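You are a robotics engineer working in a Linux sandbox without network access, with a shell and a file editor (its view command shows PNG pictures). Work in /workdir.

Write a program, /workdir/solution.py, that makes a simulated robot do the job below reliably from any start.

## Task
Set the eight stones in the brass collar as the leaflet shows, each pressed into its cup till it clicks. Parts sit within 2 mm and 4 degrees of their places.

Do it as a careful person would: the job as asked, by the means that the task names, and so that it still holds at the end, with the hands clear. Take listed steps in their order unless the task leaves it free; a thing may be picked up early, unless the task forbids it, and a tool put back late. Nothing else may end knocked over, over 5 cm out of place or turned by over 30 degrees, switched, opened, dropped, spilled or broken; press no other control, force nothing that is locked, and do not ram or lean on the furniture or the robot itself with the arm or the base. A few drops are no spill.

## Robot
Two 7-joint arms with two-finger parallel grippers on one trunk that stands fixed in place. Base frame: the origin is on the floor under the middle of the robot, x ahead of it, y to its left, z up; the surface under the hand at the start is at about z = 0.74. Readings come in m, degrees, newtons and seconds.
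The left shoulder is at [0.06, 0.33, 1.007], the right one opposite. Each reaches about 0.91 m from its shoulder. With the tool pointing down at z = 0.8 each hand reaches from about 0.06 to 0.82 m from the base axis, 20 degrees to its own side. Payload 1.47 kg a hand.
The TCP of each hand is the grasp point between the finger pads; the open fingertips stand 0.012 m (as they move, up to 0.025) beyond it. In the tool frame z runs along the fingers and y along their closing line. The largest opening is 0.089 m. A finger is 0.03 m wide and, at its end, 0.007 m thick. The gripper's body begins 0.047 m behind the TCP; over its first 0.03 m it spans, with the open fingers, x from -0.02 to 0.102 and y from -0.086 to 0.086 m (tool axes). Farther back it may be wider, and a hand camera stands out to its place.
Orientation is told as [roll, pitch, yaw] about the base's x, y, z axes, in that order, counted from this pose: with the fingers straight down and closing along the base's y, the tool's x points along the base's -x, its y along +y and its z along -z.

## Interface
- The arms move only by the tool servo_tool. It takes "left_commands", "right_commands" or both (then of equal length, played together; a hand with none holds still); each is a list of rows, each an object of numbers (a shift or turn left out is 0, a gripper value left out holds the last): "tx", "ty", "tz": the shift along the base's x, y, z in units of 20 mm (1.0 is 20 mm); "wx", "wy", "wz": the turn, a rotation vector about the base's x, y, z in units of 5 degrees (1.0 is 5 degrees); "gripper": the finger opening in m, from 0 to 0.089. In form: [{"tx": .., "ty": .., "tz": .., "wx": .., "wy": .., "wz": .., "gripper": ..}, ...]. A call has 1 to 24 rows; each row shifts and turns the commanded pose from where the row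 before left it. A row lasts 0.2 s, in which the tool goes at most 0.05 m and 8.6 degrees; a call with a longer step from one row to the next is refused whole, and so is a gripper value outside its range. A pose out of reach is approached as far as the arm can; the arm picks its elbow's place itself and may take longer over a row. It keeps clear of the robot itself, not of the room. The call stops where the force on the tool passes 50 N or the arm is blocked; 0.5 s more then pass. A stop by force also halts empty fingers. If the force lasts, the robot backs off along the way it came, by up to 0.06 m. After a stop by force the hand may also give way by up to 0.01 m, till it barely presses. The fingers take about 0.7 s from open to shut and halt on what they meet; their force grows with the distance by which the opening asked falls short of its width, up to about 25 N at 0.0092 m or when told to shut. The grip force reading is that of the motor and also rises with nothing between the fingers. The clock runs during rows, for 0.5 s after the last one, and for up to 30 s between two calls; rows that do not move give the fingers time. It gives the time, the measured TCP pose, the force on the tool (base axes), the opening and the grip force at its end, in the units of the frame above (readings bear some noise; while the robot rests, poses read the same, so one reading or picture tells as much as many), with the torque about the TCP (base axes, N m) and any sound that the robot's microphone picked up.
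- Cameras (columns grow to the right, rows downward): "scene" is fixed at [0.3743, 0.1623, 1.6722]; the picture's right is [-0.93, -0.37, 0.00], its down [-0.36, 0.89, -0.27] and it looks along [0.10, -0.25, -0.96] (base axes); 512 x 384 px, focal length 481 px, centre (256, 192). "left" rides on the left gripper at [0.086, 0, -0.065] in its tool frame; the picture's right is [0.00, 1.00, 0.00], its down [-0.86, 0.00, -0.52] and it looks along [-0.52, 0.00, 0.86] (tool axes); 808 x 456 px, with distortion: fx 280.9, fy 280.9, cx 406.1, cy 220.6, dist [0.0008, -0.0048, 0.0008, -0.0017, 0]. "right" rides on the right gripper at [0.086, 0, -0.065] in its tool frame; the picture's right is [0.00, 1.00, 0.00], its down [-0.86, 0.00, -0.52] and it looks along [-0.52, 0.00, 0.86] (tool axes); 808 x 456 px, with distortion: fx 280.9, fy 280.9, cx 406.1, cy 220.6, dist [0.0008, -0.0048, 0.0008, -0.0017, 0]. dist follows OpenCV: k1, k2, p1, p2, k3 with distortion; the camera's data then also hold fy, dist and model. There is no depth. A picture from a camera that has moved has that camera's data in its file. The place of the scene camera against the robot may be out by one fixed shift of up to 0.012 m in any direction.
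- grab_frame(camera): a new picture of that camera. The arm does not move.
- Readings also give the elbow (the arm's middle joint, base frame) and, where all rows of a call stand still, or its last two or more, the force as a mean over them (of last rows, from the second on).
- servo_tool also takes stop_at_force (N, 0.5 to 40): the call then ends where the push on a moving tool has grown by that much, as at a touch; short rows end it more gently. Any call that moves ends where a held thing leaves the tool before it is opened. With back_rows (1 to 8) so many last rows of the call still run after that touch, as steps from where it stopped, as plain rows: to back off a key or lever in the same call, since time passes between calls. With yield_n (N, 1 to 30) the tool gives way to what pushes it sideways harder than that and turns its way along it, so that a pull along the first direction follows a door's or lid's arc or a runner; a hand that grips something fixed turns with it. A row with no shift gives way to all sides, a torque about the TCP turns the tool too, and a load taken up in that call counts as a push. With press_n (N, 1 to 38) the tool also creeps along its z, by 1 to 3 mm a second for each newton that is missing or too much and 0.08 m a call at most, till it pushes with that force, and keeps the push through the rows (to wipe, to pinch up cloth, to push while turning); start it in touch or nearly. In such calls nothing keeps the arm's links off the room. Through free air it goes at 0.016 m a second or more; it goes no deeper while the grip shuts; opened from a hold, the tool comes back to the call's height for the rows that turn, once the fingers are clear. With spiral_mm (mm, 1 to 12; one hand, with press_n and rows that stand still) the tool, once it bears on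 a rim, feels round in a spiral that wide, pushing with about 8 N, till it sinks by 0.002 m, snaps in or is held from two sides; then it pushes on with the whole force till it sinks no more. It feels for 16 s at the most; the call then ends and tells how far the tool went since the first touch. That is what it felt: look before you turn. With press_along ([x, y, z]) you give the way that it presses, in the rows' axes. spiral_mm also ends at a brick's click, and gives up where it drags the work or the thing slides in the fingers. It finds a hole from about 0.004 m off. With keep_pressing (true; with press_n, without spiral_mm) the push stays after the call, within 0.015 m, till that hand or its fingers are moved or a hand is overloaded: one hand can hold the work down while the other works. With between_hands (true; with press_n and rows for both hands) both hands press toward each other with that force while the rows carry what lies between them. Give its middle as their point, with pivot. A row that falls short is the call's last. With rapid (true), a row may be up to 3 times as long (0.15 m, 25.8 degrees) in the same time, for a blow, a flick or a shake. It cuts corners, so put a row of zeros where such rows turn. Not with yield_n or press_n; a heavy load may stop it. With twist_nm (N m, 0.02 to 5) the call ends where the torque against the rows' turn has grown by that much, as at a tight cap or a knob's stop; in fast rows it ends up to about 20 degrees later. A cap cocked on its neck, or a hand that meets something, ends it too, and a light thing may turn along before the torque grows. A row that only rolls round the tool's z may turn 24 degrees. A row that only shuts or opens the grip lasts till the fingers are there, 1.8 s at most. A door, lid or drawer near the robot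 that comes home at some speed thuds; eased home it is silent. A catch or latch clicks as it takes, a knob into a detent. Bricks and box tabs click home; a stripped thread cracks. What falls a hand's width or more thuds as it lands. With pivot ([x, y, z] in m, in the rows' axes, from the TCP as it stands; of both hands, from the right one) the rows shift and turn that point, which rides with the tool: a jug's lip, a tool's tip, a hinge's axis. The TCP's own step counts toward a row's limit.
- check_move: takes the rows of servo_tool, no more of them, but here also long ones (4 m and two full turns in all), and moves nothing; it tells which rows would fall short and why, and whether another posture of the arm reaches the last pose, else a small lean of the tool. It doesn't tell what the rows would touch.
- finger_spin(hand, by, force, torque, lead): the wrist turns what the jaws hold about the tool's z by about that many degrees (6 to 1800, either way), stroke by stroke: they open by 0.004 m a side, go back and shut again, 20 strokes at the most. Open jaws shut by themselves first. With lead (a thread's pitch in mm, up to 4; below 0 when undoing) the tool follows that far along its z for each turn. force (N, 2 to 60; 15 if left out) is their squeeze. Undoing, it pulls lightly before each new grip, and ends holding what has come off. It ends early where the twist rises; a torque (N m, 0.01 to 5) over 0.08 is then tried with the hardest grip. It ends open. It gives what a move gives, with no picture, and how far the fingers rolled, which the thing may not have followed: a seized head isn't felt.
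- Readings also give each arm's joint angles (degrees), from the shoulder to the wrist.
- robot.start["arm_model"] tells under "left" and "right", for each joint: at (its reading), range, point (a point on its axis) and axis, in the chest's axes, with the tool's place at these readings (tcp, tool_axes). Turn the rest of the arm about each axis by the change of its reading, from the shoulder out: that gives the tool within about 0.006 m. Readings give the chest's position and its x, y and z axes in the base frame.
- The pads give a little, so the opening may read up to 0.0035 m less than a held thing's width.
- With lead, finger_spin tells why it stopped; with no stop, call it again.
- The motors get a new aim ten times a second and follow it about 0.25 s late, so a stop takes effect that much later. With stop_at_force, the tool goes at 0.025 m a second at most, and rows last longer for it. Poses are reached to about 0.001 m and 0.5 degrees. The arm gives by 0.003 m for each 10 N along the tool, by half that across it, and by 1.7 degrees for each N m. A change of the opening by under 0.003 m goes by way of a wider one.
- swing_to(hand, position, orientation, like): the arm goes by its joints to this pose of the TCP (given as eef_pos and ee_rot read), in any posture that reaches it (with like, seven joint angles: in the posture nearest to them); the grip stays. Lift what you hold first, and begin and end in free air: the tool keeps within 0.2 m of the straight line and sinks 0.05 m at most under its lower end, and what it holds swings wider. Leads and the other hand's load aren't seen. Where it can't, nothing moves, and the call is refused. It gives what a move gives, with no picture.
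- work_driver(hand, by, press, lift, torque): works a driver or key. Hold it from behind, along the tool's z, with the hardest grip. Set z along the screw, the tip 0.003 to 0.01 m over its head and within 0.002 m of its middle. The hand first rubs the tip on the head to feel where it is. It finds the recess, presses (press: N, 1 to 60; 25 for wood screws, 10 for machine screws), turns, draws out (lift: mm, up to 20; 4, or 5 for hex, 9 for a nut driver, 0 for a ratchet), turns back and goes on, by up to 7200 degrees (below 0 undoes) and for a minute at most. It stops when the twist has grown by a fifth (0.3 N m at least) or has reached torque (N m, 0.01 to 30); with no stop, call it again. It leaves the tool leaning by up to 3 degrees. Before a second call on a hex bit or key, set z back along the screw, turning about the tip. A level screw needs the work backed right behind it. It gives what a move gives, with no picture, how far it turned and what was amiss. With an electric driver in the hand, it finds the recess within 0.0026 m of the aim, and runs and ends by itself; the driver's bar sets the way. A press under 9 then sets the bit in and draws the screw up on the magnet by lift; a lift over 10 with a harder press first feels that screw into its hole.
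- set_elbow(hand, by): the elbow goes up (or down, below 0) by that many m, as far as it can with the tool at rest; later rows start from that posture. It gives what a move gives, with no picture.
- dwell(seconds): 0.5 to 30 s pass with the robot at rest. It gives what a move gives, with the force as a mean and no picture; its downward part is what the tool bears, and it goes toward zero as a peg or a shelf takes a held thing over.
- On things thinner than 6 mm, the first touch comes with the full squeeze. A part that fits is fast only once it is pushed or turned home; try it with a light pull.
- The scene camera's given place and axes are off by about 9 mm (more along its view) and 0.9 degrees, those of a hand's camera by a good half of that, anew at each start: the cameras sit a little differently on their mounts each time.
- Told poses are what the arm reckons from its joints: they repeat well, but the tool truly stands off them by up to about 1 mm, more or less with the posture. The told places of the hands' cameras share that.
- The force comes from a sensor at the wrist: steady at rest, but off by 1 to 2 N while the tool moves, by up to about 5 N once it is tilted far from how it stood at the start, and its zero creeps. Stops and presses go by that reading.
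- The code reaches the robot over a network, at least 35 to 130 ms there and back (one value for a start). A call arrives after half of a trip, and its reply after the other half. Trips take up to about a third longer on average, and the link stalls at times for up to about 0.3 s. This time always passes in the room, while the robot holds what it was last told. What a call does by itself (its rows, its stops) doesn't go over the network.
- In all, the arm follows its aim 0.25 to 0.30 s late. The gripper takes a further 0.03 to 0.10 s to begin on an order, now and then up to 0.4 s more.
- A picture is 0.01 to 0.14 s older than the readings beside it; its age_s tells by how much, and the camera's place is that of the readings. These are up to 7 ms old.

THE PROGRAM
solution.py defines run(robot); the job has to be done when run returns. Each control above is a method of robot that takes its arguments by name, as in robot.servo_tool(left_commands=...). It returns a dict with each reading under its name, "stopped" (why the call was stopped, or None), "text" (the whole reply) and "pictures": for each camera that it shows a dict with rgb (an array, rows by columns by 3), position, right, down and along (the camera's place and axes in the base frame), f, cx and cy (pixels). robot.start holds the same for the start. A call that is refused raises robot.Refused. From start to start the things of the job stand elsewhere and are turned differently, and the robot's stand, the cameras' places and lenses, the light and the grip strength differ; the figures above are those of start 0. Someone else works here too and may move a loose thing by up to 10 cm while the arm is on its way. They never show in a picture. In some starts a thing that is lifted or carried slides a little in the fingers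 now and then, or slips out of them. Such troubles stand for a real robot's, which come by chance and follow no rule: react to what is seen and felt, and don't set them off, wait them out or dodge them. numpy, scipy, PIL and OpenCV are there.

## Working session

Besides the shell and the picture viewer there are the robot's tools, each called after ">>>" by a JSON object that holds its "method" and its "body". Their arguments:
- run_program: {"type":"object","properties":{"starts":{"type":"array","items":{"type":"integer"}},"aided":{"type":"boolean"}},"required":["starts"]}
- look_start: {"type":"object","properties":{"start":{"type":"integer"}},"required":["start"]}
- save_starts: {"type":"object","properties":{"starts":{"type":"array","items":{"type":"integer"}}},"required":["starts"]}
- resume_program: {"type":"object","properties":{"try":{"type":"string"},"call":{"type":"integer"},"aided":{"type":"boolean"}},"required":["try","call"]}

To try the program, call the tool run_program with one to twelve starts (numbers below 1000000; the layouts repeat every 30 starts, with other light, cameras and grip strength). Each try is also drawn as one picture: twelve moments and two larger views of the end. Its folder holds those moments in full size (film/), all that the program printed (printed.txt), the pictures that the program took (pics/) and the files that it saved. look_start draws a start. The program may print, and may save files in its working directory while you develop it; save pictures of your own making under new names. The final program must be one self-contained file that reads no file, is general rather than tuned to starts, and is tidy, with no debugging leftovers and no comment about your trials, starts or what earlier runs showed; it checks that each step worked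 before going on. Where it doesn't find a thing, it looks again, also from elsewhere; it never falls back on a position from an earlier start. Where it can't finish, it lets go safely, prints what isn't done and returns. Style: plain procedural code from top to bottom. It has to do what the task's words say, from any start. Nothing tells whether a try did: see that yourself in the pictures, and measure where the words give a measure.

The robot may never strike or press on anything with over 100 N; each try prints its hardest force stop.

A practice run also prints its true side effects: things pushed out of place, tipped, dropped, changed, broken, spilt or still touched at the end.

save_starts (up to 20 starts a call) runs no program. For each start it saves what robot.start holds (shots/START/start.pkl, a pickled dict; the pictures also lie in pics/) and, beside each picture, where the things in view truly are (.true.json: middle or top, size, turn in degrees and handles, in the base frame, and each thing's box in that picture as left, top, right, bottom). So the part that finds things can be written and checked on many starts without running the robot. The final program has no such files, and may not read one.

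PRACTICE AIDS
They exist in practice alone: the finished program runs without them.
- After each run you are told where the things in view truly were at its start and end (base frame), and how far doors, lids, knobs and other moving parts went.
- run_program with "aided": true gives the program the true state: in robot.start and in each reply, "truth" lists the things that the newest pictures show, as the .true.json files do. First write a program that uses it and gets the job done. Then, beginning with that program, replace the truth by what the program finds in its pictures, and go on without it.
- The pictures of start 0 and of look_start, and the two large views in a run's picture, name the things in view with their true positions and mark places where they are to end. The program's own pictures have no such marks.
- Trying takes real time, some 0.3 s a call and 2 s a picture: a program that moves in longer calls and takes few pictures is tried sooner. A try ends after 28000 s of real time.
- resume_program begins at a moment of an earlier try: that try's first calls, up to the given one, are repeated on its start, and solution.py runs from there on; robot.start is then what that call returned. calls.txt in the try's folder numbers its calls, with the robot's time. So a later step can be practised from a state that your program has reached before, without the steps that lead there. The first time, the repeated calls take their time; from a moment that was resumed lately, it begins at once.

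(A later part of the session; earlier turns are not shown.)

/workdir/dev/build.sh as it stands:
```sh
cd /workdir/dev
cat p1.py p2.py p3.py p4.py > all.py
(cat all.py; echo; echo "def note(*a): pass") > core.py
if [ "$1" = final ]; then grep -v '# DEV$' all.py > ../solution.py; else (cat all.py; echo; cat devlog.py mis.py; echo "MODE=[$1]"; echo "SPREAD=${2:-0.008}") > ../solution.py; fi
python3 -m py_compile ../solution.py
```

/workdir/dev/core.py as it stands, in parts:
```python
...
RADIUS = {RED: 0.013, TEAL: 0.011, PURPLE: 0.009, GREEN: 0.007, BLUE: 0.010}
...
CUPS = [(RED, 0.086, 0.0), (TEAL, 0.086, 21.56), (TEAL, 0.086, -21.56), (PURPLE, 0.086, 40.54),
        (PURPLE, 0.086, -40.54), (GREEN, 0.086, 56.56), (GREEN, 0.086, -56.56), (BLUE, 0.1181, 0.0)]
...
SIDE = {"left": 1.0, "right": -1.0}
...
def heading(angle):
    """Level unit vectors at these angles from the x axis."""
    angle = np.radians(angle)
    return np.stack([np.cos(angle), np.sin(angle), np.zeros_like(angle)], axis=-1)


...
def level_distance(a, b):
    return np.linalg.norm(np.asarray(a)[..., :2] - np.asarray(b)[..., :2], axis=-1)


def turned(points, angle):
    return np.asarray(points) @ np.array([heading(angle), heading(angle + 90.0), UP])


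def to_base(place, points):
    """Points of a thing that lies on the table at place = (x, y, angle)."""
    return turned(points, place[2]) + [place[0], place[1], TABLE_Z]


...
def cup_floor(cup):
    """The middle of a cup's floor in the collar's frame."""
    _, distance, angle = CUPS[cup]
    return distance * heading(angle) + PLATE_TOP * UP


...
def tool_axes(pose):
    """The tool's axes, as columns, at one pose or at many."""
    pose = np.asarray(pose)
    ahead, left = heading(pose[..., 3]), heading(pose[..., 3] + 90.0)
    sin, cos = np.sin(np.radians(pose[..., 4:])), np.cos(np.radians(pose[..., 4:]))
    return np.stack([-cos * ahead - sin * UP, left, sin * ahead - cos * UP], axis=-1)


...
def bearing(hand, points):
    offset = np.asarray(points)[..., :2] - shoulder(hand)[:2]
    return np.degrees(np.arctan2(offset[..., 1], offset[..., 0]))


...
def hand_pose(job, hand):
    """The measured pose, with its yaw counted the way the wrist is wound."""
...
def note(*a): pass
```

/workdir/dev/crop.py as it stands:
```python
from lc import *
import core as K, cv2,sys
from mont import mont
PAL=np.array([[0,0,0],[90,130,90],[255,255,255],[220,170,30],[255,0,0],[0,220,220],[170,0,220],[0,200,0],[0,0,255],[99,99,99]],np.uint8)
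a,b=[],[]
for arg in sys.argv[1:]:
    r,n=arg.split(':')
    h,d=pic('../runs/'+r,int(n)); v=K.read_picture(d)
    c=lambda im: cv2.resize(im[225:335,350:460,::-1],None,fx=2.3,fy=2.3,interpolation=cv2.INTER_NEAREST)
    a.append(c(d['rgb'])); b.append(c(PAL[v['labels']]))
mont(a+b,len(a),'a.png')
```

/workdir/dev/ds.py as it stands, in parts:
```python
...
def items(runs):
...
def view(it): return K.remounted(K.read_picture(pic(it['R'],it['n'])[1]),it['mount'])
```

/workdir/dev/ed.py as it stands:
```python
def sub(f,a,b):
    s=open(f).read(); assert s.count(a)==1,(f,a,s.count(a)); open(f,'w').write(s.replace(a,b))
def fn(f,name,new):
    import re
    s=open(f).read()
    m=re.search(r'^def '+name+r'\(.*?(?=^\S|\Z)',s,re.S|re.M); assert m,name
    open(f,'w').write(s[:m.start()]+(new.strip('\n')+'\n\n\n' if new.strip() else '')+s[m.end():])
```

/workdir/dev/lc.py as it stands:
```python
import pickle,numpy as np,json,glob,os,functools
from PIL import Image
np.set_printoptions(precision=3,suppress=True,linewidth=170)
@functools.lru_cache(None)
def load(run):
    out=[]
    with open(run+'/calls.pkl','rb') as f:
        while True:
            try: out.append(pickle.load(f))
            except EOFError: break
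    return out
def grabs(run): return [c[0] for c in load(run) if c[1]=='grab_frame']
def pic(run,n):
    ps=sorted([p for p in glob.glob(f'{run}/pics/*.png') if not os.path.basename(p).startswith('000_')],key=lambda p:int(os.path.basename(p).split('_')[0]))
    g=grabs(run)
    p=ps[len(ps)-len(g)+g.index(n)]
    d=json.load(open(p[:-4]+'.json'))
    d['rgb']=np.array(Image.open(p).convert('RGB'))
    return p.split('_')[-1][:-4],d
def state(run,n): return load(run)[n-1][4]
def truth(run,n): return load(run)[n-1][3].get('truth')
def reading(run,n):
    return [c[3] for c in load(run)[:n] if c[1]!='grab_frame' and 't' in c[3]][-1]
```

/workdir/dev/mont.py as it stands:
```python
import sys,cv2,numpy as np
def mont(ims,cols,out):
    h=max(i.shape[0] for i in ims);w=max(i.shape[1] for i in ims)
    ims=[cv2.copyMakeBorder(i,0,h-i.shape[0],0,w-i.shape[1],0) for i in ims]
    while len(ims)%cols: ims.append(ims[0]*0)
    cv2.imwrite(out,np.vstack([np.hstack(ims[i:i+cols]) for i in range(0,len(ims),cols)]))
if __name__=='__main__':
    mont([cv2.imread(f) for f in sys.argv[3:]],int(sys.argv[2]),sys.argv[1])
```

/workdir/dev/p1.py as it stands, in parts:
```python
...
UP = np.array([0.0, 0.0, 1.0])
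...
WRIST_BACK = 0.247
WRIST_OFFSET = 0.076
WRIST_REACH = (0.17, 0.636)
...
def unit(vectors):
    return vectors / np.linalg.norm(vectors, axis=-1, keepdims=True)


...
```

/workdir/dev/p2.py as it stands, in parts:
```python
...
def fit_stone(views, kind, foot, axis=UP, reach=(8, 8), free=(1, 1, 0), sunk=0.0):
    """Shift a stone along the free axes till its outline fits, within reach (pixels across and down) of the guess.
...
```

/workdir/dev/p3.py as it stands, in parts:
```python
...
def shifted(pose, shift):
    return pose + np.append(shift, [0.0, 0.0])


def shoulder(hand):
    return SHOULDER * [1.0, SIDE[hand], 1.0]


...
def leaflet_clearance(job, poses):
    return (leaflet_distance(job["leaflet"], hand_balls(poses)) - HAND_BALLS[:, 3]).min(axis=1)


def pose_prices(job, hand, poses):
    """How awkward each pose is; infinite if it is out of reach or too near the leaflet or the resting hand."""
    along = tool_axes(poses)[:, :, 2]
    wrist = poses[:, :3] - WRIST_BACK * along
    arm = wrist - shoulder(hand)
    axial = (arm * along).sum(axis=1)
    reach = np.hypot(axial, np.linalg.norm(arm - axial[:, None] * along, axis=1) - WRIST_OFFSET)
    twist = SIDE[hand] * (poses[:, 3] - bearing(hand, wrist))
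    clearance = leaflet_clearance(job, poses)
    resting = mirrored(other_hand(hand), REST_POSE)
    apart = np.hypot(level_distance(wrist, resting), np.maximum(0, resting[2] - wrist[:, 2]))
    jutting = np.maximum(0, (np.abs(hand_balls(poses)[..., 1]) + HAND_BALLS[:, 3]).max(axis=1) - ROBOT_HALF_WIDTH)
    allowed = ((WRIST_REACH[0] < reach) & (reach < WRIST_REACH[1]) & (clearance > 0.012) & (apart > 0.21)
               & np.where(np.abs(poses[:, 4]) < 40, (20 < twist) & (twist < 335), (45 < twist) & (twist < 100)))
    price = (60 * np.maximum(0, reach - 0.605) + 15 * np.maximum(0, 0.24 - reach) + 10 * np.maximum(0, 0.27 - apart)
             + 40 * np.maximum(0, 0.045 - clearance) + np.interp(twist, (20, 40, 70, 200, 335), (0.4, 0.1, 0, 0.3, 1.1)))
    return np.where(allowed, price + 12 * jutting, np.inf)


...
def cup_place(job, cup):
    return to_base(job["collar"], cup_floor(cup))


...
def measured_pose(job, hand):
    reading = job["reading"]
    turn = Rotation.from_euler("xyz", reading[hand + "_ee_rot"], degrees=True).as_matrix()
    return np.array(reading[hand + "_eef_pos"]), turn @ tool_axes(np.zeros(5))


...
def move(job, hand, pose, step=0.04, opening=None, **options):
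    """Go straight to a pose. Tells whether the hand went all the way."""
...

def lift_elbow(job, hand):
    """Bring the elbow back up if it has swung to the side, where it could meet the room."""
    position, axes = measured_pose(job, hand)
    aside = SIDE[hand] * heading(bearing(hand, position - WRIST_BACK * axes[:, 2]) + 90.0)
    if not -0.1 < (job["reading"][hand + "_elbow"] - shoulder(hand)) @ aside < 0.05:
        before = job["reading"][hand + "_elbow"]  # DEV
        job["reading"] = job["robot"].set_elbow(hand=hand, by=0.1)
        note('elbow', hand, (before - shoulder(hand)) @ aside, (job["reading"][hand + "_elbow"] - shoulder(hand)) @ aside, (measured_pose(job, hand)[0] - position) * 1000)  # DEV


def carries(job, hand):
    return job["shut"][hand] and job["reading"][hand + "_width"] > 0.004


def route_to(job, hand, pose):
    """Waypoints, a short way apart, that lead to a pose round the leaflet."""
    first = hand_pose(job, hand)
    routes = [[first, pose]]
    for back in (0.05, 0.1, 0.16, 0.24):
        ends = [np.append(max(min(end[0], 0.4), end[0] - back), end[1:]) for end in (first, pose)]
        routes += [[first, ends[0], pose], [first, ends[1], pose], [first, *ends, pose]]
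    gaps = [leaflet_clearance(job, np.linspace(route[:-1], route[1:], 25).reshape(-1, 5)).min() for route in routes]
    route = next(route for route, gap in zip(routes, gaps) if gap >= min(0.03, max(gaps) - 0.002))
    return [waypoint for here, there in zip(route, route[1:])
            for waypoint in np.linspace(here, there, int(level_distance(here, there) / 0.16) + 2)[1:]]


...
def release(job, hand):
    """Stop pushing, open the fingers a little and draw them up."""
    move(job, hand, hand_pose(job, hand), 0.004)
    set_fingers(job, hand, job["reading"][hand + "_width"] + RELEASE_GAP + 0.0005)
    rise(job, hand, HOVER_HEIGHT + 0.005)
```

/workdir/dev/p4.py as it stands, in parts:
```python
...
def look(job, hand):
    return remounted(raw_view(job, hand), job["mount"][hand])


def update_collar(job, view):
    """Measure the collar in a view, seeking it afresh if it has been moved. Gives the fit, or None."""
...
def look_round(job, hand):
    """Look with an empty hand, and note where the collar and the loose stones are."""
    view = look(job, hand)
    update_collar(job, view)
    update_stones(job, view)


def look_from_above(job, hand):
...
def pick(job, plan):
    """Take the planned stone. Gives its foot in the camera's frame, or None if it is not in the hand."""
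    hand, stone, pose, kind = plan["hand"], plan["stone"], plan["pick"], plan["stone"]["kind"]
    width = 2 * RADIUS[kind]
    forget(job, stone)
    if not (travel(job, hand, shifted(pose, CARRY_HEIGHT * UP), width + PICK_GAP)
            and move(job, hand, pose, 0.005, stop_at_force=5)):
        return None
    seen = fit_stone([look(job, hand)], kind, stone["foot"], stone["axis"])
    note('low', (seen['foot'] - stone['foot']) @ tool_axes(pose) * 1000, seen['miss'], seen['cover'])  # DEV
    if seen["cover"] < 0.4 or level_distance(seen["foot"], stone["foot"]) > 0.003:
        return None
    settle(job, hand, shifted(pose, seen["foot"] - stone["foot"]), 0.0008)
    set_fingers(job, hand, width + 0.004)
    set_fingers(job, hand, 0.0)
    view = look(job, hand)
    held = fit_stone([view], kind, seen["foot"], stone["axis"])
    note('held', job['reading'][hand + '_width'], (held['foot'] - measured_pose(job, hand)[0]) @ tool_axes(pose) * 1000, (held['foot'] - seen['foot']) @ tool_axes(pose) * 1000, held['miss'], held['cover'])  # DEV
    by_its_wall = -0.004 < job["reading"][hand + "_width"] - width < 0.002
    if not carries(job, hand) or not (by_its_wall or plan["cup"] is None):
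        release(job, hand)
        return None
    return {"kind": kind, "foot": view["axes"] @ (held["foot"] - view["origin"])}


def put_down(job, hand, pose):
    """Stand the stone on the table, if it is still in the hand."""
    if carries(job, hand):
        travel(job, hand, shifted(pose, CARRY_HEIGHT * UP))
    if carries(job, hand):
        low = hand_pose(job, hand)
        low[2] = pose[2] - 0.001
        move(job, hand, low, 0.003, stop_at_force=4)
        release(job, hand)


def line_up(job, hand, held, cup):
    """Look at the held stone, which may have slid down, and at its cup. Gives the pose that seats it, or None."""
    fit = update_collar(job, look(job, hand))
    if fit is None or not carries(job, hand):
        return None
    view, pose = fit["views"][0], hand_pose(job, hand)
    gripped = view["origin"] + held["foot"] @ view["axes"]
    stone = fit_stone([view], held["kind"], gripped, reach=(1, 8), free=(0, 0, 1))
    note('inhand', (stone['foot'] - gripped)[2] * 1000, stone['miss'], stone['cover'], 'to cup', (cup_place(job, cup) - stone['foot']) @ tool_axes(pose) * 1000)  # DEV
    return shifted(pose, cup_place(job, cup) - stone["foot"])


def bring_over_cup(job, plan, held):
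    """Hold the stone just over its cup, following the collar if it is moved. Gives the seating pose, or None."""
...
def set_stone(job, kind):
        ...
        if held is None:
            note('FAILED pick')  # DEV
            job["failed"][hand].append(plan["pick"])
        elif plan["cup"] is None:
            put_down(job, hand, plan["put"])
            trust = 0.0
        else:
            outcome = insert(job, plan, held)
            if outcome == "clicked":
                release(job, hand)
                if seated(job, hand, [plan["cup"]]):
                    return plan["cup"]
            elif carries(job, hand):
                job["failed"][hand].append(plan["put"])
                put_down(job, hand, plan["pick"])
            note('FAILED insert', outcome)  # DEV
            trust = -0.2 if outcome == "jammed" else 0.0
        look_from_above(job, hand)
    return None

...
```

```bash
cd /workdir/dev && cat > t18.py <<'E'
from lc import *
import core as K,sys
S=[]
for R in sorted(glob.glob('../runs/011_*')+glob.glob('../runs/010_*')):
    aim={};seg={}
    for n,f,k,d,j in load(R):
        if f=='set_elbow': aim.pop(k['hand'],None)
        if f=='servo_tool':
            h='left' if 'left_commands' in k else 'right';rows=k[h+'_commands']
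            cmd=np.array([[r.get(x,0) for x in('tx','ty','tz')] for r in rows]).sum(0)*20
            pos=np.array(d[h+'_eef_pos'])*1000
            if h not in aim or d['stopped'] or 'out of reach' in d['text']: aim[h]=pos.copy();seg[h]=[];S.append(seg[h]);continue
            aim[h]=aim[h]+cmd
            kind='still' if np.abs(cmd).max()<1e-6 else 'press' if np.abs(cmd[:2]).max()<.01 and -10<cmd[2]<-8 else 'small' if np.linalg.norm(cmd)<4 else 'down' if cmd[2]<-15 and np.linalg.norm(cmd[:2])<5 else 'up' if cmd[2]>15 and np.linalg.norm(cmd[:2])<5 else 'travel'
            seg[h].append((kind,pos-aim[h],K.bearing(h,pos/1000),K.SIDE[h]))
from collections import defaultdict
D=defaultdict(list)
for s in S:
    if len(s)<15: continue
    m=np.mean([e for k,e,_,_ in s if k in('travel','up','down')],0)
    for k,e,b,sd in s: D[k].append(K.turned(e-m,-b)*[1,sd,1])
for k,v in D.items(): print(k,len(v),np.mean(v,0),np.std(v,0))
E
python3 t18.py
cat > t19.py <<'E'
# truth offset stone - cup at the low look, vs. my estimate
from lc import *
import core as K,sys,re
out=[]
for R in sorted(sum([glob.glob('../runs/'+a) for a in sys.argv[1:]],[])):
    cup=None
    for l in open(R+'/notes.txt'):
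        m=re.match(r'(\d+) PLAN (\w+) (\w+) (\w+)',l)
        if m: name,h,cup=m[2],m[3],m[4]
        m=re.match(r'(\d+) inhand (\S+) (\S+) (\S+) to cup \[(.*)\]',l)
        if m:
            n=int(m[1]);est=np.array(m[5].split(),float);rd=reading(R,n);p=K.hand_pose({'reading':rd},h);T=truth(R,n)
            c=[t for t in T if 'collar' in t['name']];s=[t for t in T if t['name'].startswith(name) and K.level_distance(t['centre'],p)<.015]
            if not c or not s or est[2]>15: continue
            t=c[0];C=np.r_[(t['centre']-.034*K.heading(t['yaw']-90))[:2],t['yaw']-90]
            kind=K.CUPS[int(cup)][0]
            tr=(K.to_base(C,K.cup_floor(int(cup)))-s[0]['centre']+(K.STONE_WALL+K.DOME_RISE*K.RADIUS[kind])/2*K.UP)@K.tool_axes(p)*1000
            out.append(est-tr)
            if np.abs(est-tr).max()>1.3: print(R[8:],n,name,m[2],m[3],m[4],est-tr)
print(len(out),np.mean(out,0),np.std(out,0))
E
python3 t19.py '011_*'
```

```text
travel 825 [0.001 0.015 0.033] [0.548 0.615 0.723]
down 190 [ 0.084 -0.039 -0.068] [0.448 0.554 0.668]
small 444 [ 0.093 -0.005 -0.051] [0.522 0.625 0.696]
still 379 [ 0.063 -0.022  0.048] [0.472 0.569 0.683]
up 265 [-0.12  -0.023 -0.055] [0.467 0.546 0.673]
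press 62 [ 0.219 -0.11   2.951] [0.492 0.6   1.236]
011_start1 407 blue -5.2 1.0 0.442 [ 0.388  1.274 -5.205]
011_start17 434 blue -0.271 0.501 0.892 [-0.831  1.69  -0.313]
011_start2 139 teal -4.8 0.956 0.583 [-0.383  0.176 -4.89 ]
011_start23 373 green -6.0 0.837 0.075 [ 0.586  0.403 -5.629]
011_start7 336 blue 0.273 0.528 0.825 [-1.629 -0.988  0.997]
48 [-0.143 -0.079 -0.308] [0.647 0.629 1.354]
```

```bash
cd /workdir/dev && cat slides.py; python3 slides.py 4 11 | tail -20; cat >> t18.py <<'E'
for g in (.2,.35,.5,.7,1):
    D=defaultdict(list)
    for s in S:
        m=np.zeros(3)
        for k,e,b,sd in s:
            D[k].append(K.turned(e-m,-b)*[1,sd,1])
            if k not in('press','still'): m=m+g*(e-m)
    print(g,[(k,np.mean(D[k],0).round(2).tolist()[:2],np.std(D[k],0).round(2).tolist()[:2]) for k in('travel','down','small','press')])
E
python3 t18.py | tail -5
```

```text
from lc import *
import sys,core as K
from scipy.spatial.transform import Rotation as Ro
for R in sorted(sum([glob.glob(f'../runs/{i:03d}_*') for i in range(int(sys.argv[1]),int(sys.argv[2])+1)],[])):
    L=open(R+'/notes.txt').read().split('\n');cnt=0;out=[]
    for l in L:
        w=l.split()
        if len(w)<3: continue
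        if w[1]=='PLAN': kind,h=w[2],w[3]
        if w[1] in('held','inhand'):
            n=int(w[0]);r=reading(R,n);p=np.array(r[h+'_eef_pos']);A=Ro.from_euler('xyz',r[h+'_ee_rot'],degrees=True).as_matrix()@np.diag([-1,1,-1])
            if not truth(R,n): continue
            t=min([t for t in truth(R,n) if t['name'].startswith(kind)],key=lambda t:np.linalg.norm(t['centre']-p))
            o=(t['centre']-p)@A*1000
            if w[1]=='held': o0=o;cnt+=1
            elif np.abs(o-o0).max()>1.3 or t['tilt']>1: out.append(f'{n}:{kind}{np.round(o-o0,1)}t{t["tilt"]}')
    print(R[8:],cnt,' '.join(out))
0.2 [('travel', [-0.0, 0.02], [0.48, 0.54]), ('down', [0.06, -0.02], [0.36, 0.41]), ('small', [0.03, -0.0], [0.36, 0.41]), ('press', [0.17, -0.11], [0.29, 0.31])]
0.35 [('travel', [0.01, 0.01], [0.48, 0.52]), ('down', [0.07, -0.03], [0.36, 0.38]), ('small', [0.02, 0.0], [0.35, 0.38]), ('press', [0.15, -0.09], [0.27, 0.27])]
0.5 [('travel', [0.03, 0.0], [0.48, 0.51]), ('down', [0.07, -0.04], [0.37, 0.39]), ('small', [0.01, 0.0], [0.36, 0.39]), ('press', [0.14, -0.08], [0.27, 0.26])]
0.7 [('travel', [0.03, 0.0], [0.5, 0.52]), ('down', [0.06, -0.04], [0.41, 0.42]), ('small', [-0.0, -0.0], [0.38, 0.42]), ('press', [0.14, -0.08], [0.28, 0.29])]
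1 [('travel', [0.04, -0.0], [0.54, 0.57]), ('down', [0.04, -0.04], [0.46, 0.47]), ('small', [-0.01, -0.0], [0.44, 0.49]), ('press', [0.14, -0.07], [0.32, 0.36])]Traceback (most recent call last):
  File "/workdir/dev/slides.py", line 5, in <module>
    L=open(R+'/notes.txt').read().split('\n');cnt=0;out=[]
      ~~~~^^^^^^^^^^^^^^^^
FileNotFoundError: [Errno 2] No such file or directory: '../runs/004_start0/notes.txt'
```

```bash
cd /workdir/dev && python3 slides.py 7 11 | cut -c1-400; rm -f a.png; python3 crop.py 011_start1:407 011_start2:139 011_start23:373 011_start7:336 011_start17:434 011_start9:188
```

```text
007_start0 9 236:green[-0.4 -1.7  0.1]t0 238:green[-0.1 -1.8  0.1]t0
008_start1 3 64:red[-0.4 -0.3  1.6]t0 85:red[-0.4  0.1  0.7]t90
008_start17 20 42:red[ 0.4 -1.4  0.4]t0 273:purple[1.5 0.4 0.5]t0
008_start23 21 263:teal[-0.7  1.3 -0.5]t0 384:teal[-1.7  0.5  0.4]t0
008_start7 16 
009_start4 5 
009_start5 5 
010_start4 28 
010_start5 14 
011_start1 11 
011_start17 10 
011_start2 10 345:green[-0.2 -1.4 -0.1]t0 348:green[-0.2 -1.5 -0.5]t0
011_start23 12 
011_start7 8 
011_start9 10 
```

View /workdir/dev/a.png

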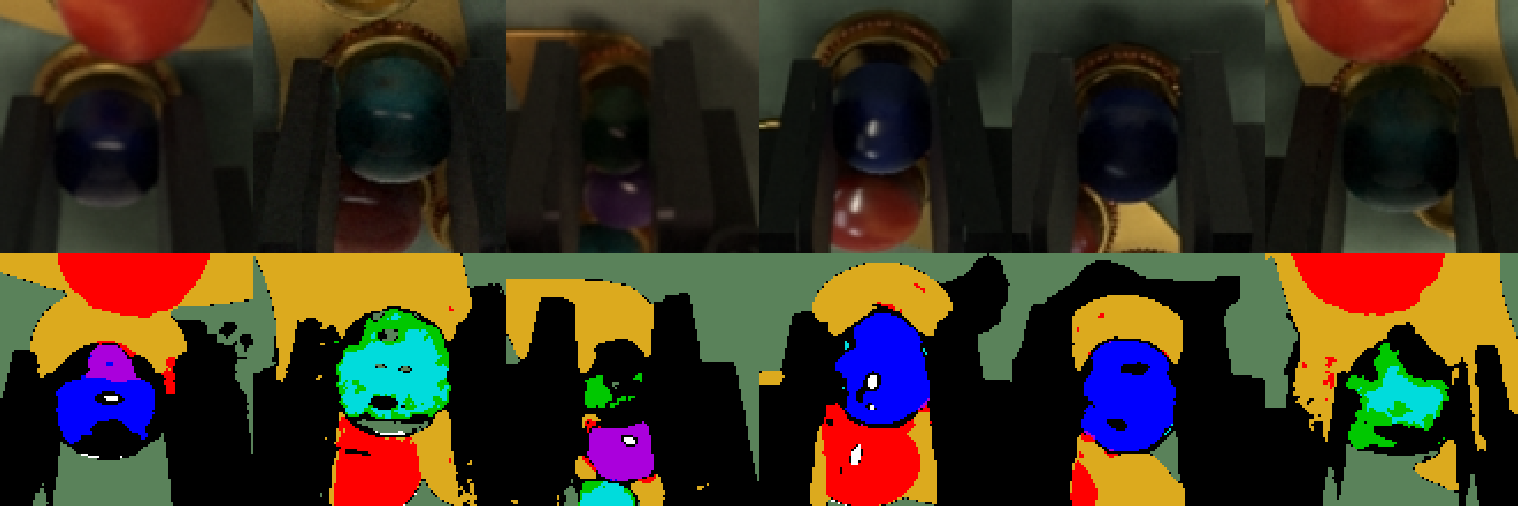

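```bash
cd /workdir/dev && python3 - <<'E'
from ed import *
sub('p3.py','''def pose_prices(job, hand, poses):
    """How awkward each pose is; infinite if it is out of reach or too near the leaflet or the resting hand."""
    along = tool_axes(poses)[:, :, 2]
    wrist = poses[:, :3] - WRIST_BACK * along
    arm = wrist - shoulder(hand)
    axial = (arm * along).sum(axis=1)
    reach = np.hypot(axial, np.linalg.norm(arm - axial[:, None] * along, axis=1) - WRIST_OFFSET)
''','''def wrist_reach(hand, poses):
    """How far the arm is stretched, from the shoulder to the wrist's joint."""
    along = tool_axes(poses)[:, :, 2]
    arm = poses[:, :3] - WRIST_BACK * along - shoulder(hand)
    axial = (arm * along).sum(axis=1)
    return np.hypot(axial, np.linalg.norm(arm - axial[:, None] * along, axis=1) - WRIST_OFFSET)


def pose_prices(job, hand, poses):
    """How awkward each pose is; infinite if it is out of reach or too near the leaflet or the resting hand."""
    wrist = poses[:, :3] - WRIST_BACK * tool_axes(poses)[:, :, 2]
    reach = wrist_reach(hand, poses)
''')
sub('p3.py','''    """Waypoints, a short way apart, that lead to a pose round the leaflet."""''','''    """Waypoints, a short way apart, that lead to a pose round the leaflet and within the arm's reach."""''')
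sub('p3.py','''    gaps = [leaflet_clearance(job, np.linspace(route[:-1], route[1:], 25).reshape(-1, 5)).min() for route in routes]
    route = next(route for route, gap in zip(routes, gaps) if gap >= min(0.03, max(gaps) - 0.002))
''','''    paths = [np.linspace(route[:-1], route[1:], 25).reshape(-1, 5) for route in routes]
    margins = [min(leaflet_clearance(job, path).min() - 0.03, 0) + min(WRIST_REACH[1] - wrist_reach(hand, path).max(), 0)
               for path in paths]
    route = next(route for route, margin in zip(routes, margins) if margin >= max(margins) - 0.002)
''')
fn('p3.py','settle','''
def settle(job, hand, pose, tolerance=0.0005):
    """In free air, nudge the hand till its readings agree with the pose. They scatter, so each counts by half."""
    for _ in range(4):
        position, axes = measured_pose(job, hand)
        lean = np.degrees(Rotation.from_matrix(tool_axes(pose) @ axes.T).magnitude())
        if np.linalg.norm(position - pose[:3]) < tolerance and lean < 0.7:
            return
        job["aim"][hand] = (position + job["aim"][hand][0]) / 2, (axes if lean >= 0.7 else tool_axes(pose))
        if not move(job, hand, pose, 0.004, stop_at_force=8):
            return
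''')
sub('p3.py','''def lift_elbow(job, hand):''','''def lower(job, hand, z):
    """Go gently down till what the hand holds touches, or a little past this height."""
    pose = hand_pose(job, hand)
    if pose[2] > z + 0.002:
        move(job, hand, shifted(pose, (z - 0.001 - pose[2]) * UP), 0.003, stop_at_force=4)


def lift_elbow(job, hand):''')
sub('p4.py','''        low = hand_pose(job, hand)
        low[2] = pose[2] - 0.001
        move(job, hand, low, 0.003, stop_at_force=4)
''','''        lower(job, hand, pose[2])
''')
sub('p4.py','''    seen = fit_stone([look(job, hand)], kind, stone["foot"], stone["axis"])
''','''    view = look(job, hand)
    seen = fit_stone([view], kind, stone["foot"], stone["axis"])
    sight = unit(stone["foot"] - view["origin"])
    aside = np.cross(sight, np.cross(seen["foot"] - stone["foot"], sight))
''')
sub('p4.py','''level_distance(seen["foot"], stone["foot"]) > 0.003:''','''np.linalg.norm(aside) > 0.003:''')
sub('p4.py','''shifted(pose, seen["foot"] - stone["foot"]), 0.0008)''','''shifted(pose, aside * [1.0, 1.0, 0.0]), 0.0008)''')
fn('p4.py','line_up','''
def line_up(job, hand, held, cup):
    """Look at the collar past the held stone. Gives the pose that seats the stone in its cup, or None."""
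    fit = update_collar(job, look(job, hand))
    if fit is None or not carries(job, hand):
        return None
    foot = fit["views"][0]["origin"] + held["foot"] @ fit["views"][0]["axes"]
    note('inhand', 0, 0, 0, 'to cup', (cup_place(job, cup) - foot) @ tool_axes(hand_pose(job, hand)) * 1000)  # DEV
    return shifted(hand_pose(job, hand), cup_place(job, cup) - foot)
''')
fn('p4.py','insert','''
def clicked(job):
    return "snap" in job["sounds"]


def press(job, hand, pose):
    """Push the held stone down past its seating pose, by steps till it clicks, and then stop pushing."""
    settle(job, hand, shifted(pose, 0.006 * UP))
    for depth in (0.003, 0.006, 0.009):
        on_rim = depth > 0.006 and hand_pose(job, hand)[2] > pose[2] + 0.002
        if clicked(job) or on_rim or not carries(job, hand):
            break
        move(job, hand, shifted(pose, -depth * UP), 0.0015)
        note('press', depth, job['sounds'], (measured_pose(job, hand)[0] - pose[:3]) * 1000, job['reading'][hand + '_ft_force'])  # DEV
    move(job, hand, hand_pose(job, hand), 0.004)


def insert(job, plan, held):
    """Carry the held stone to its cup and press it in. Gives "clicked", "jammed" or "missed"."""
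    job["sounds"] = ""
    for nudge in (0.0, 0.0012, -0.0012):
        pose = bring_over_cup(job, plan, held)
        if pose is not None and not clicked(job):
            press(job, plan["hand"], shifted(pose, nudge * heading(pose[3])))
        if clicked(job):
            return "clicked"
        if pose is None or not carries(job, plan["hand"]):
            return "missed"
    return "jammed"
''')
sub('p4.py','''            if outcome == "clicked":
                release(job, hand)
''','''            if outcome == "clicked":
                lower(job, hand, plan["put"][2])
                release(job, hand)
''')
E
sh build.sh && python3 t7.py | cut -c1-150
```

```text
0 8 vp ...... r0.5 r0.1 r0.1 r0.2 l0.7 l0.6 l1.2 l0.3  1s
1 8 vp ...... r3.3t12>l0.3 l0.7 l4.8t22>l0.2 l0.1 r3.0>l0.6 l0.6 l2.9t8 l1.0  10s
2 8 vp ...... r0.0 r0.1 l0.5 l0.2 r6.3t22>r0.5 r0.8 l3.1t-8 l0.2  7s
3 8 vp ...... r1.6 r0.4 l1.4 l0.2 r1.5 r0.6 l1.7 l0.4  1s
4 8 vp ...... r0.6 r0.3 r0.6 r0.2 l0.8 l0.6 l0.9 l0.7  1s
5 8 vp ...... r0.0 r0.2 r0.5 r0.1 l0.5 l0.6 r0.9 l0.5  1s
6 8 vp ...... r0.9 r0.5 l0.9 l1.1 r2.0t-8 l0.9 r2.2t-8 l0.5  1s
7 8 vp ...... r0.1 r0.2 r0.4 r0.2 l0.4 l0.7 r1.0 r0.3  1s
8 8 vp ...... r0.0 r0.2 l0.8 l0.4 r0.7 l1.1 r2.2 l0.5  1s
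9 8 vp ...... r0.0 l1.9 l4.2t22>r0.6 r0.2 l2.1t8 l0.8 r1.8t-8 l0.7  5s
10 8 vp ...... r0.0 r0.2 l1.6 l0.2 l0.4 l2.4 r3.7t-8 l0.7  6s
11 8 vp ...... r0.0 l0.5 r1.4 r0.1 l0.4 l0.8 r1.4 l0.9  1s
12 8 vp ...... r0.0 r0.3 l0.6 l0.2 r0.6 r0.6 l1.0 l0.4  1s
13 8 vp ...... r0.0 r0.4 l3.5t-8 l0.1 r1.3 r0.6 r0.8 l0.8  5s
14 8 vp ...... r0.0 r0.3 l1.5 l0.6 r1.9t-8 l0.9 l3.2 l0.5  3s
15 8 vp ...... l0.6 l0.2 l2.5t8 l0.1 r2.9>l0.8 l0.6 r4.4t-22>l1.2 l0.7  10s
16 8 vp ...... r0.1 r0.1 l0.5 l0.2 r1.3 r0.6 l0.9 l0.1  1s
17 8 vp ...... r1.8t-8 r0.9 r2.9t-8 r0.4 l1.5 l0.8 l6.7t30>r1.2 l4.8t-15  9s
18 8 vp ...... r2.5>l0.3 l0.2 r2.9>l0.5 l0.1 l0.9 l0.7 l2.1t-8 l0.3  7s
19 8 vp ...... r0.0 r0.1 l0.8 l0.4 r0.8 l1.1 l1.5 l0.4  1s
20 8 vp ...... r0.5 l0.4 l0.6 l0.2 r0.5 r0.6 l0.9 l0.5  1s
21 8 vp ...... r0.0 r0.3 l0.6 r0.6 l1.1 l0.7 r1.0 r0.6  1s
22 8 vp ...... r0.0 r0.4 r0.7 r0.3 l0.5 l0.6 r1.2 l1.0  1s
23 8 vp ...... l2.3t-8 r2.6>l0.5 r4.7t12>l0.8 r2.6>l0.5 l4.6t-22>l0.9 l0.6 r4.4>l1.9t-8 l0.2  22s
24 8 vp ...... r0.0 r0.2 r0.3 r0.2 l0.5 l0.9 l1.2 l0.3  1s
25 8 vp ...... r0.1 r0.4 l0.5 r0.5 r0.4 r0.8 l1.2 l0.4  1s
26 8 vp ...... r0.6 r0.6 l0.8 r0.6 l1.3 l0.6 l0.8 l0.7  1s
27 8 vp ...... r0.0 r0.4 l0.6 l0.2 r0.6 r0.7 l1.7t8 l0.4  1s
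28 8 vp ...... r0.4 r0.4 l0.8 l0.3 r1.1 r0.7 l0.9 l0.1  1s
29 8 vp ...... r0.0 r0.3 l0.5 l0.1 r0.5 r0.6 l0.9 l0.4  1s
```

```bash
cd /workdir/dev && sh build.sh "(GREEN,7),(TEAL,3),(RED,0)" 0.005 && tail -3 ../solution.py
```

```text
    note('MISCHIEF over')
MODE=[(GREEN,7),(TEAL,3),(RED,0)]
SPREAD=0.005
```

>>> {"method": "run_program", "body": {"starts": [12,16,20,24], "aided": true}}

```text
start 12: the program ran to its end; ended at 157 s after 123 calls; force stops 0; side effects: none; picture: runs/012_start12/film.png
truly, at the start (base frame, m): brass collar middle [0.599, 0.015, 0.743], turned -124.0 degrees; red carnelian stone middle [0.437, -0.05, 0.748], turned 155.0 degrees; teal turquoise stone middle [0.543, 0.336, 0.747], turned 176.0 degrees; teal turquoise stone middle [0.423, -0.154, 0.747], turned 30.0 degrees; purple amethyst stone middle [0.41, -0.299, 0.747], turned -22.0 degrees; purple amethyst stone middle [0.626, 0.194, 0.747], turned -113.0 degrees; green malachite stone middle [0.48, 0.221, 0.746], turned -117.0 degrees; green malachite stone middle [0.588, -0.162, 0.746], turned -49.0 degrees; blue lapis stone middle [0.518, 0.195, 0.747], turned 136.0 degrees
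truly, at the end (base frame, m): brass collar middle [0.599, 0.015, 0.743], turned -124.0 degrees; red carnelian stone middle [0.561, 0.041, 0.755], turned -151.0 degrees; teal turquoise stone middle [0.546, -0.013, 0.753], turned 36.0 degrees; purple amethyst stone middle [0.41, -0.299, 0.747], turned -22.0 degrees; purple amethyst stone middle [0.626, 0.194, 0.747], turned -113.0 degrees; green malachite stone middle [0.48, 0.221, 0.746], turned -117.0 degrees; green malachite stone middle [0.53, 0.06, 0.748], turned -26.0 degrees; blue lapis stone middle [0.518, 0.195, 0.747], turned 136.0 degrees
Stones not set: red, teal, teal, purple, purple, green, green, blue

start 16: the program ran to its end; ended at 938 s after 792 calls; force stops 0; side effects: none; picture: runs/012_start16/film.png
truly, at the start (base frame, m): brass collar middle [0.514, -0.007, 0.743], turned -74.0 degrees; red carnelian stone middle [0.576, -0.221, 0.748], turned -59.0 degrees; teal turquoise stone middle [0.544, 0.318, 0.747], turned -124.0 degrees; teal turquoise stone middle [0.423, -0.267, 0.747], turned -25.0 degrees; purple amethyst stone middle [0.617, -0.327, 0.747], turned -15.0 degrees; purple amethyst stone middle [0.525, 0.201, 0.747], turned -11.0 degrees; green malachite stone middle [0.359, 0.015, 0.746], turned -27.0 degrees; green malachite stone middle [0.434, -0.143, 0.746], turned -38.0 degrees; blue lapis stone middle [0.333, 0.1, 0.747], turned 82.0 degrees; leaflet middle [0.754, -0.047, 0.873], turned -91.0 degrees
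truly, at the end (base frame, m): brass collar middle [0.515, -0.004, 0.743], turned -75.0 degrees; red carnelian stone middle [0.465, -0.017, 0.75], turned -118.0 degrees; teal turquoise stone middle [0.463, 0.015, 0.749], turned -108.0 degrees; teal turquoise stone middle [0.479, -0.046, 0.749], turned -22.0 degrees; purple amethyst stone middle [0.5, -0.066, 0.749], turned 20.0 degrees; purple amethyst stone middle [0.47, 0.042, 0.749], turned 4.0 degrees; green malachite stone middle [0.521, -0.076, 0.749], turned -46.0 degrees; green malachite stone middle [0.484, 0.062, 0.749], turned 131.0 degrees; blue lapis stone middle [0.434, -0.025, 0.749], turned 75.0 degrees
All eight stones have clicked into their cups.

start 20: the program ran to its end; ended at 770 s after 626 calls; force stops 0; side effects: none; picture: runs/012_start20/film.png
truly, at the start (base frame, m): brass collar middle [0.5, 0.089, 0.743], turned -110.0 degrees; red carnelian stone middle [0.6, -0.273, 0.748], turned -171.0 degrees; teal turquoise stone middle [0.638, 0.307, 0.747], turned 164.0 degrees; teal turquoise stone middle [0.659, -0.008, 0.747], turned 39.0 degrees; purple amethyst stone middle [0.504, -0.19, 0.747], turned -148.0 degrees; purple amethyst stone middle [0.583, -0.063, 0.747], turned -118.0 degrees; green malachite stone middle [0.437, 0.287, 0.746], turned 42.0 degrees; green malachite stone middle [0.552, -0.148, 0.746], turned 146.0 degrees; blue lapis stone middle [0.525, 0.325, 0.747], turned 175.0 degrees; leaflet middle [0.855, -0.038, 0.873], turned -92.0 degrees
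truly, at the end (base frame, m): brass collar middle [0.502, 0.09, 0.743], turned -110.0 degrees; red carnelian stone middle [0.453, 0.108, 0.75], turned 99.0 degrees; teal turquoise stone middle [0.47, 0.135, 0.749], turned 161.0 degrees; teal turquoise stone middle [0.448, 0.076, 0.749], turned 87.0 degrees; purple amethyst stone middle [0.454, 0.048, 0.749], turned -174.0 degrees; purple amethyst stone middle [0.492, 0.153, 0.749], turned -113.0 degrees; green malachite stone middle [0.465, 0.027, 0.749], turned 75.0 degrees; green malachite stone middle [0.514, 0.162, 0.749], turned -146.0 degrees; blue lapis stone middle [0.423, 0.119, 0.749], turned -106.0 degrees; chipped bead middle [0.55, -0.47, 0.758], turned -90.0 degrees
All eight stones have clicked into their cups.

start 24: the program ran to its end; ended at 655 s after 541 calls; force stops 0; side effects: none; picture: runs/012_start24/film.png
truly, at the start (base frame, m): brass collar middle [0.373, 0.03, 0.743], turned -174.0 degrees; red carnelian stone middle [0.4, -0.262, 0.748], turned 137.0 degrees; teal turquoise stone middle [0.474, -0.156, 0.747], turned -176.0 degrees; teal turquoise stone middle [0.422, -0.325, 0.747], turned -15.0 degrees; purple amethyst stone middle [0.591, -0.285, 0.747], turned -99.0 degrees; purple amethyst stone middle [0.442, 0.312, 0.747], turned 106.0 degrees; green malachite stone middle [0.582, 0.12, 0.746], turned -35.0 degrees; green malachite stone middle [0.379, -0.117, 0.746], turned 11.0 degrees; blue lapis stone middle [0.517, 0.071, 0.747], turned -178.0 degrees; leaflet middle [0.733, 0.071, 0.873], turned -90.0 degrees; chipped bead middle [0.45, -0.52, 0.758], turned -90.0 degrees
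truly, at the end (base frame, m): brass collar middle [0.373, 0.031, 0.743], turned -174.0 degrees; red carnelian stone middle [0.367, 0.082, 0.75], turned 134.0 degrees; teal turquoise stone middle [0.337, 0.073, 0.749], turned -129.0 degrees; teal turquoise stone middle [0.399, 0.079, 0.749], turned 41.0 degrees; purple amethyst stone middle [0.425, 0.067, 0.749], turned -60.0 degrees; purple amethyst stone middle [0.314, 0.055, 0.749], turned 76.0 degrees; green malachite stone middle [0.443, 0.051, 0.749], turned 62.0 degrees; green malachite stone middle [0.3, 0.036, 0.749], turned -53.0 degrees; blue lapis stone middle [0.364, 0.114, 0.749], turned -130.0 degrees; leaflet middle [0.733, 0.071, 0.873], turned -90.0 degrees
All eight stones have clicked into their cups.
```

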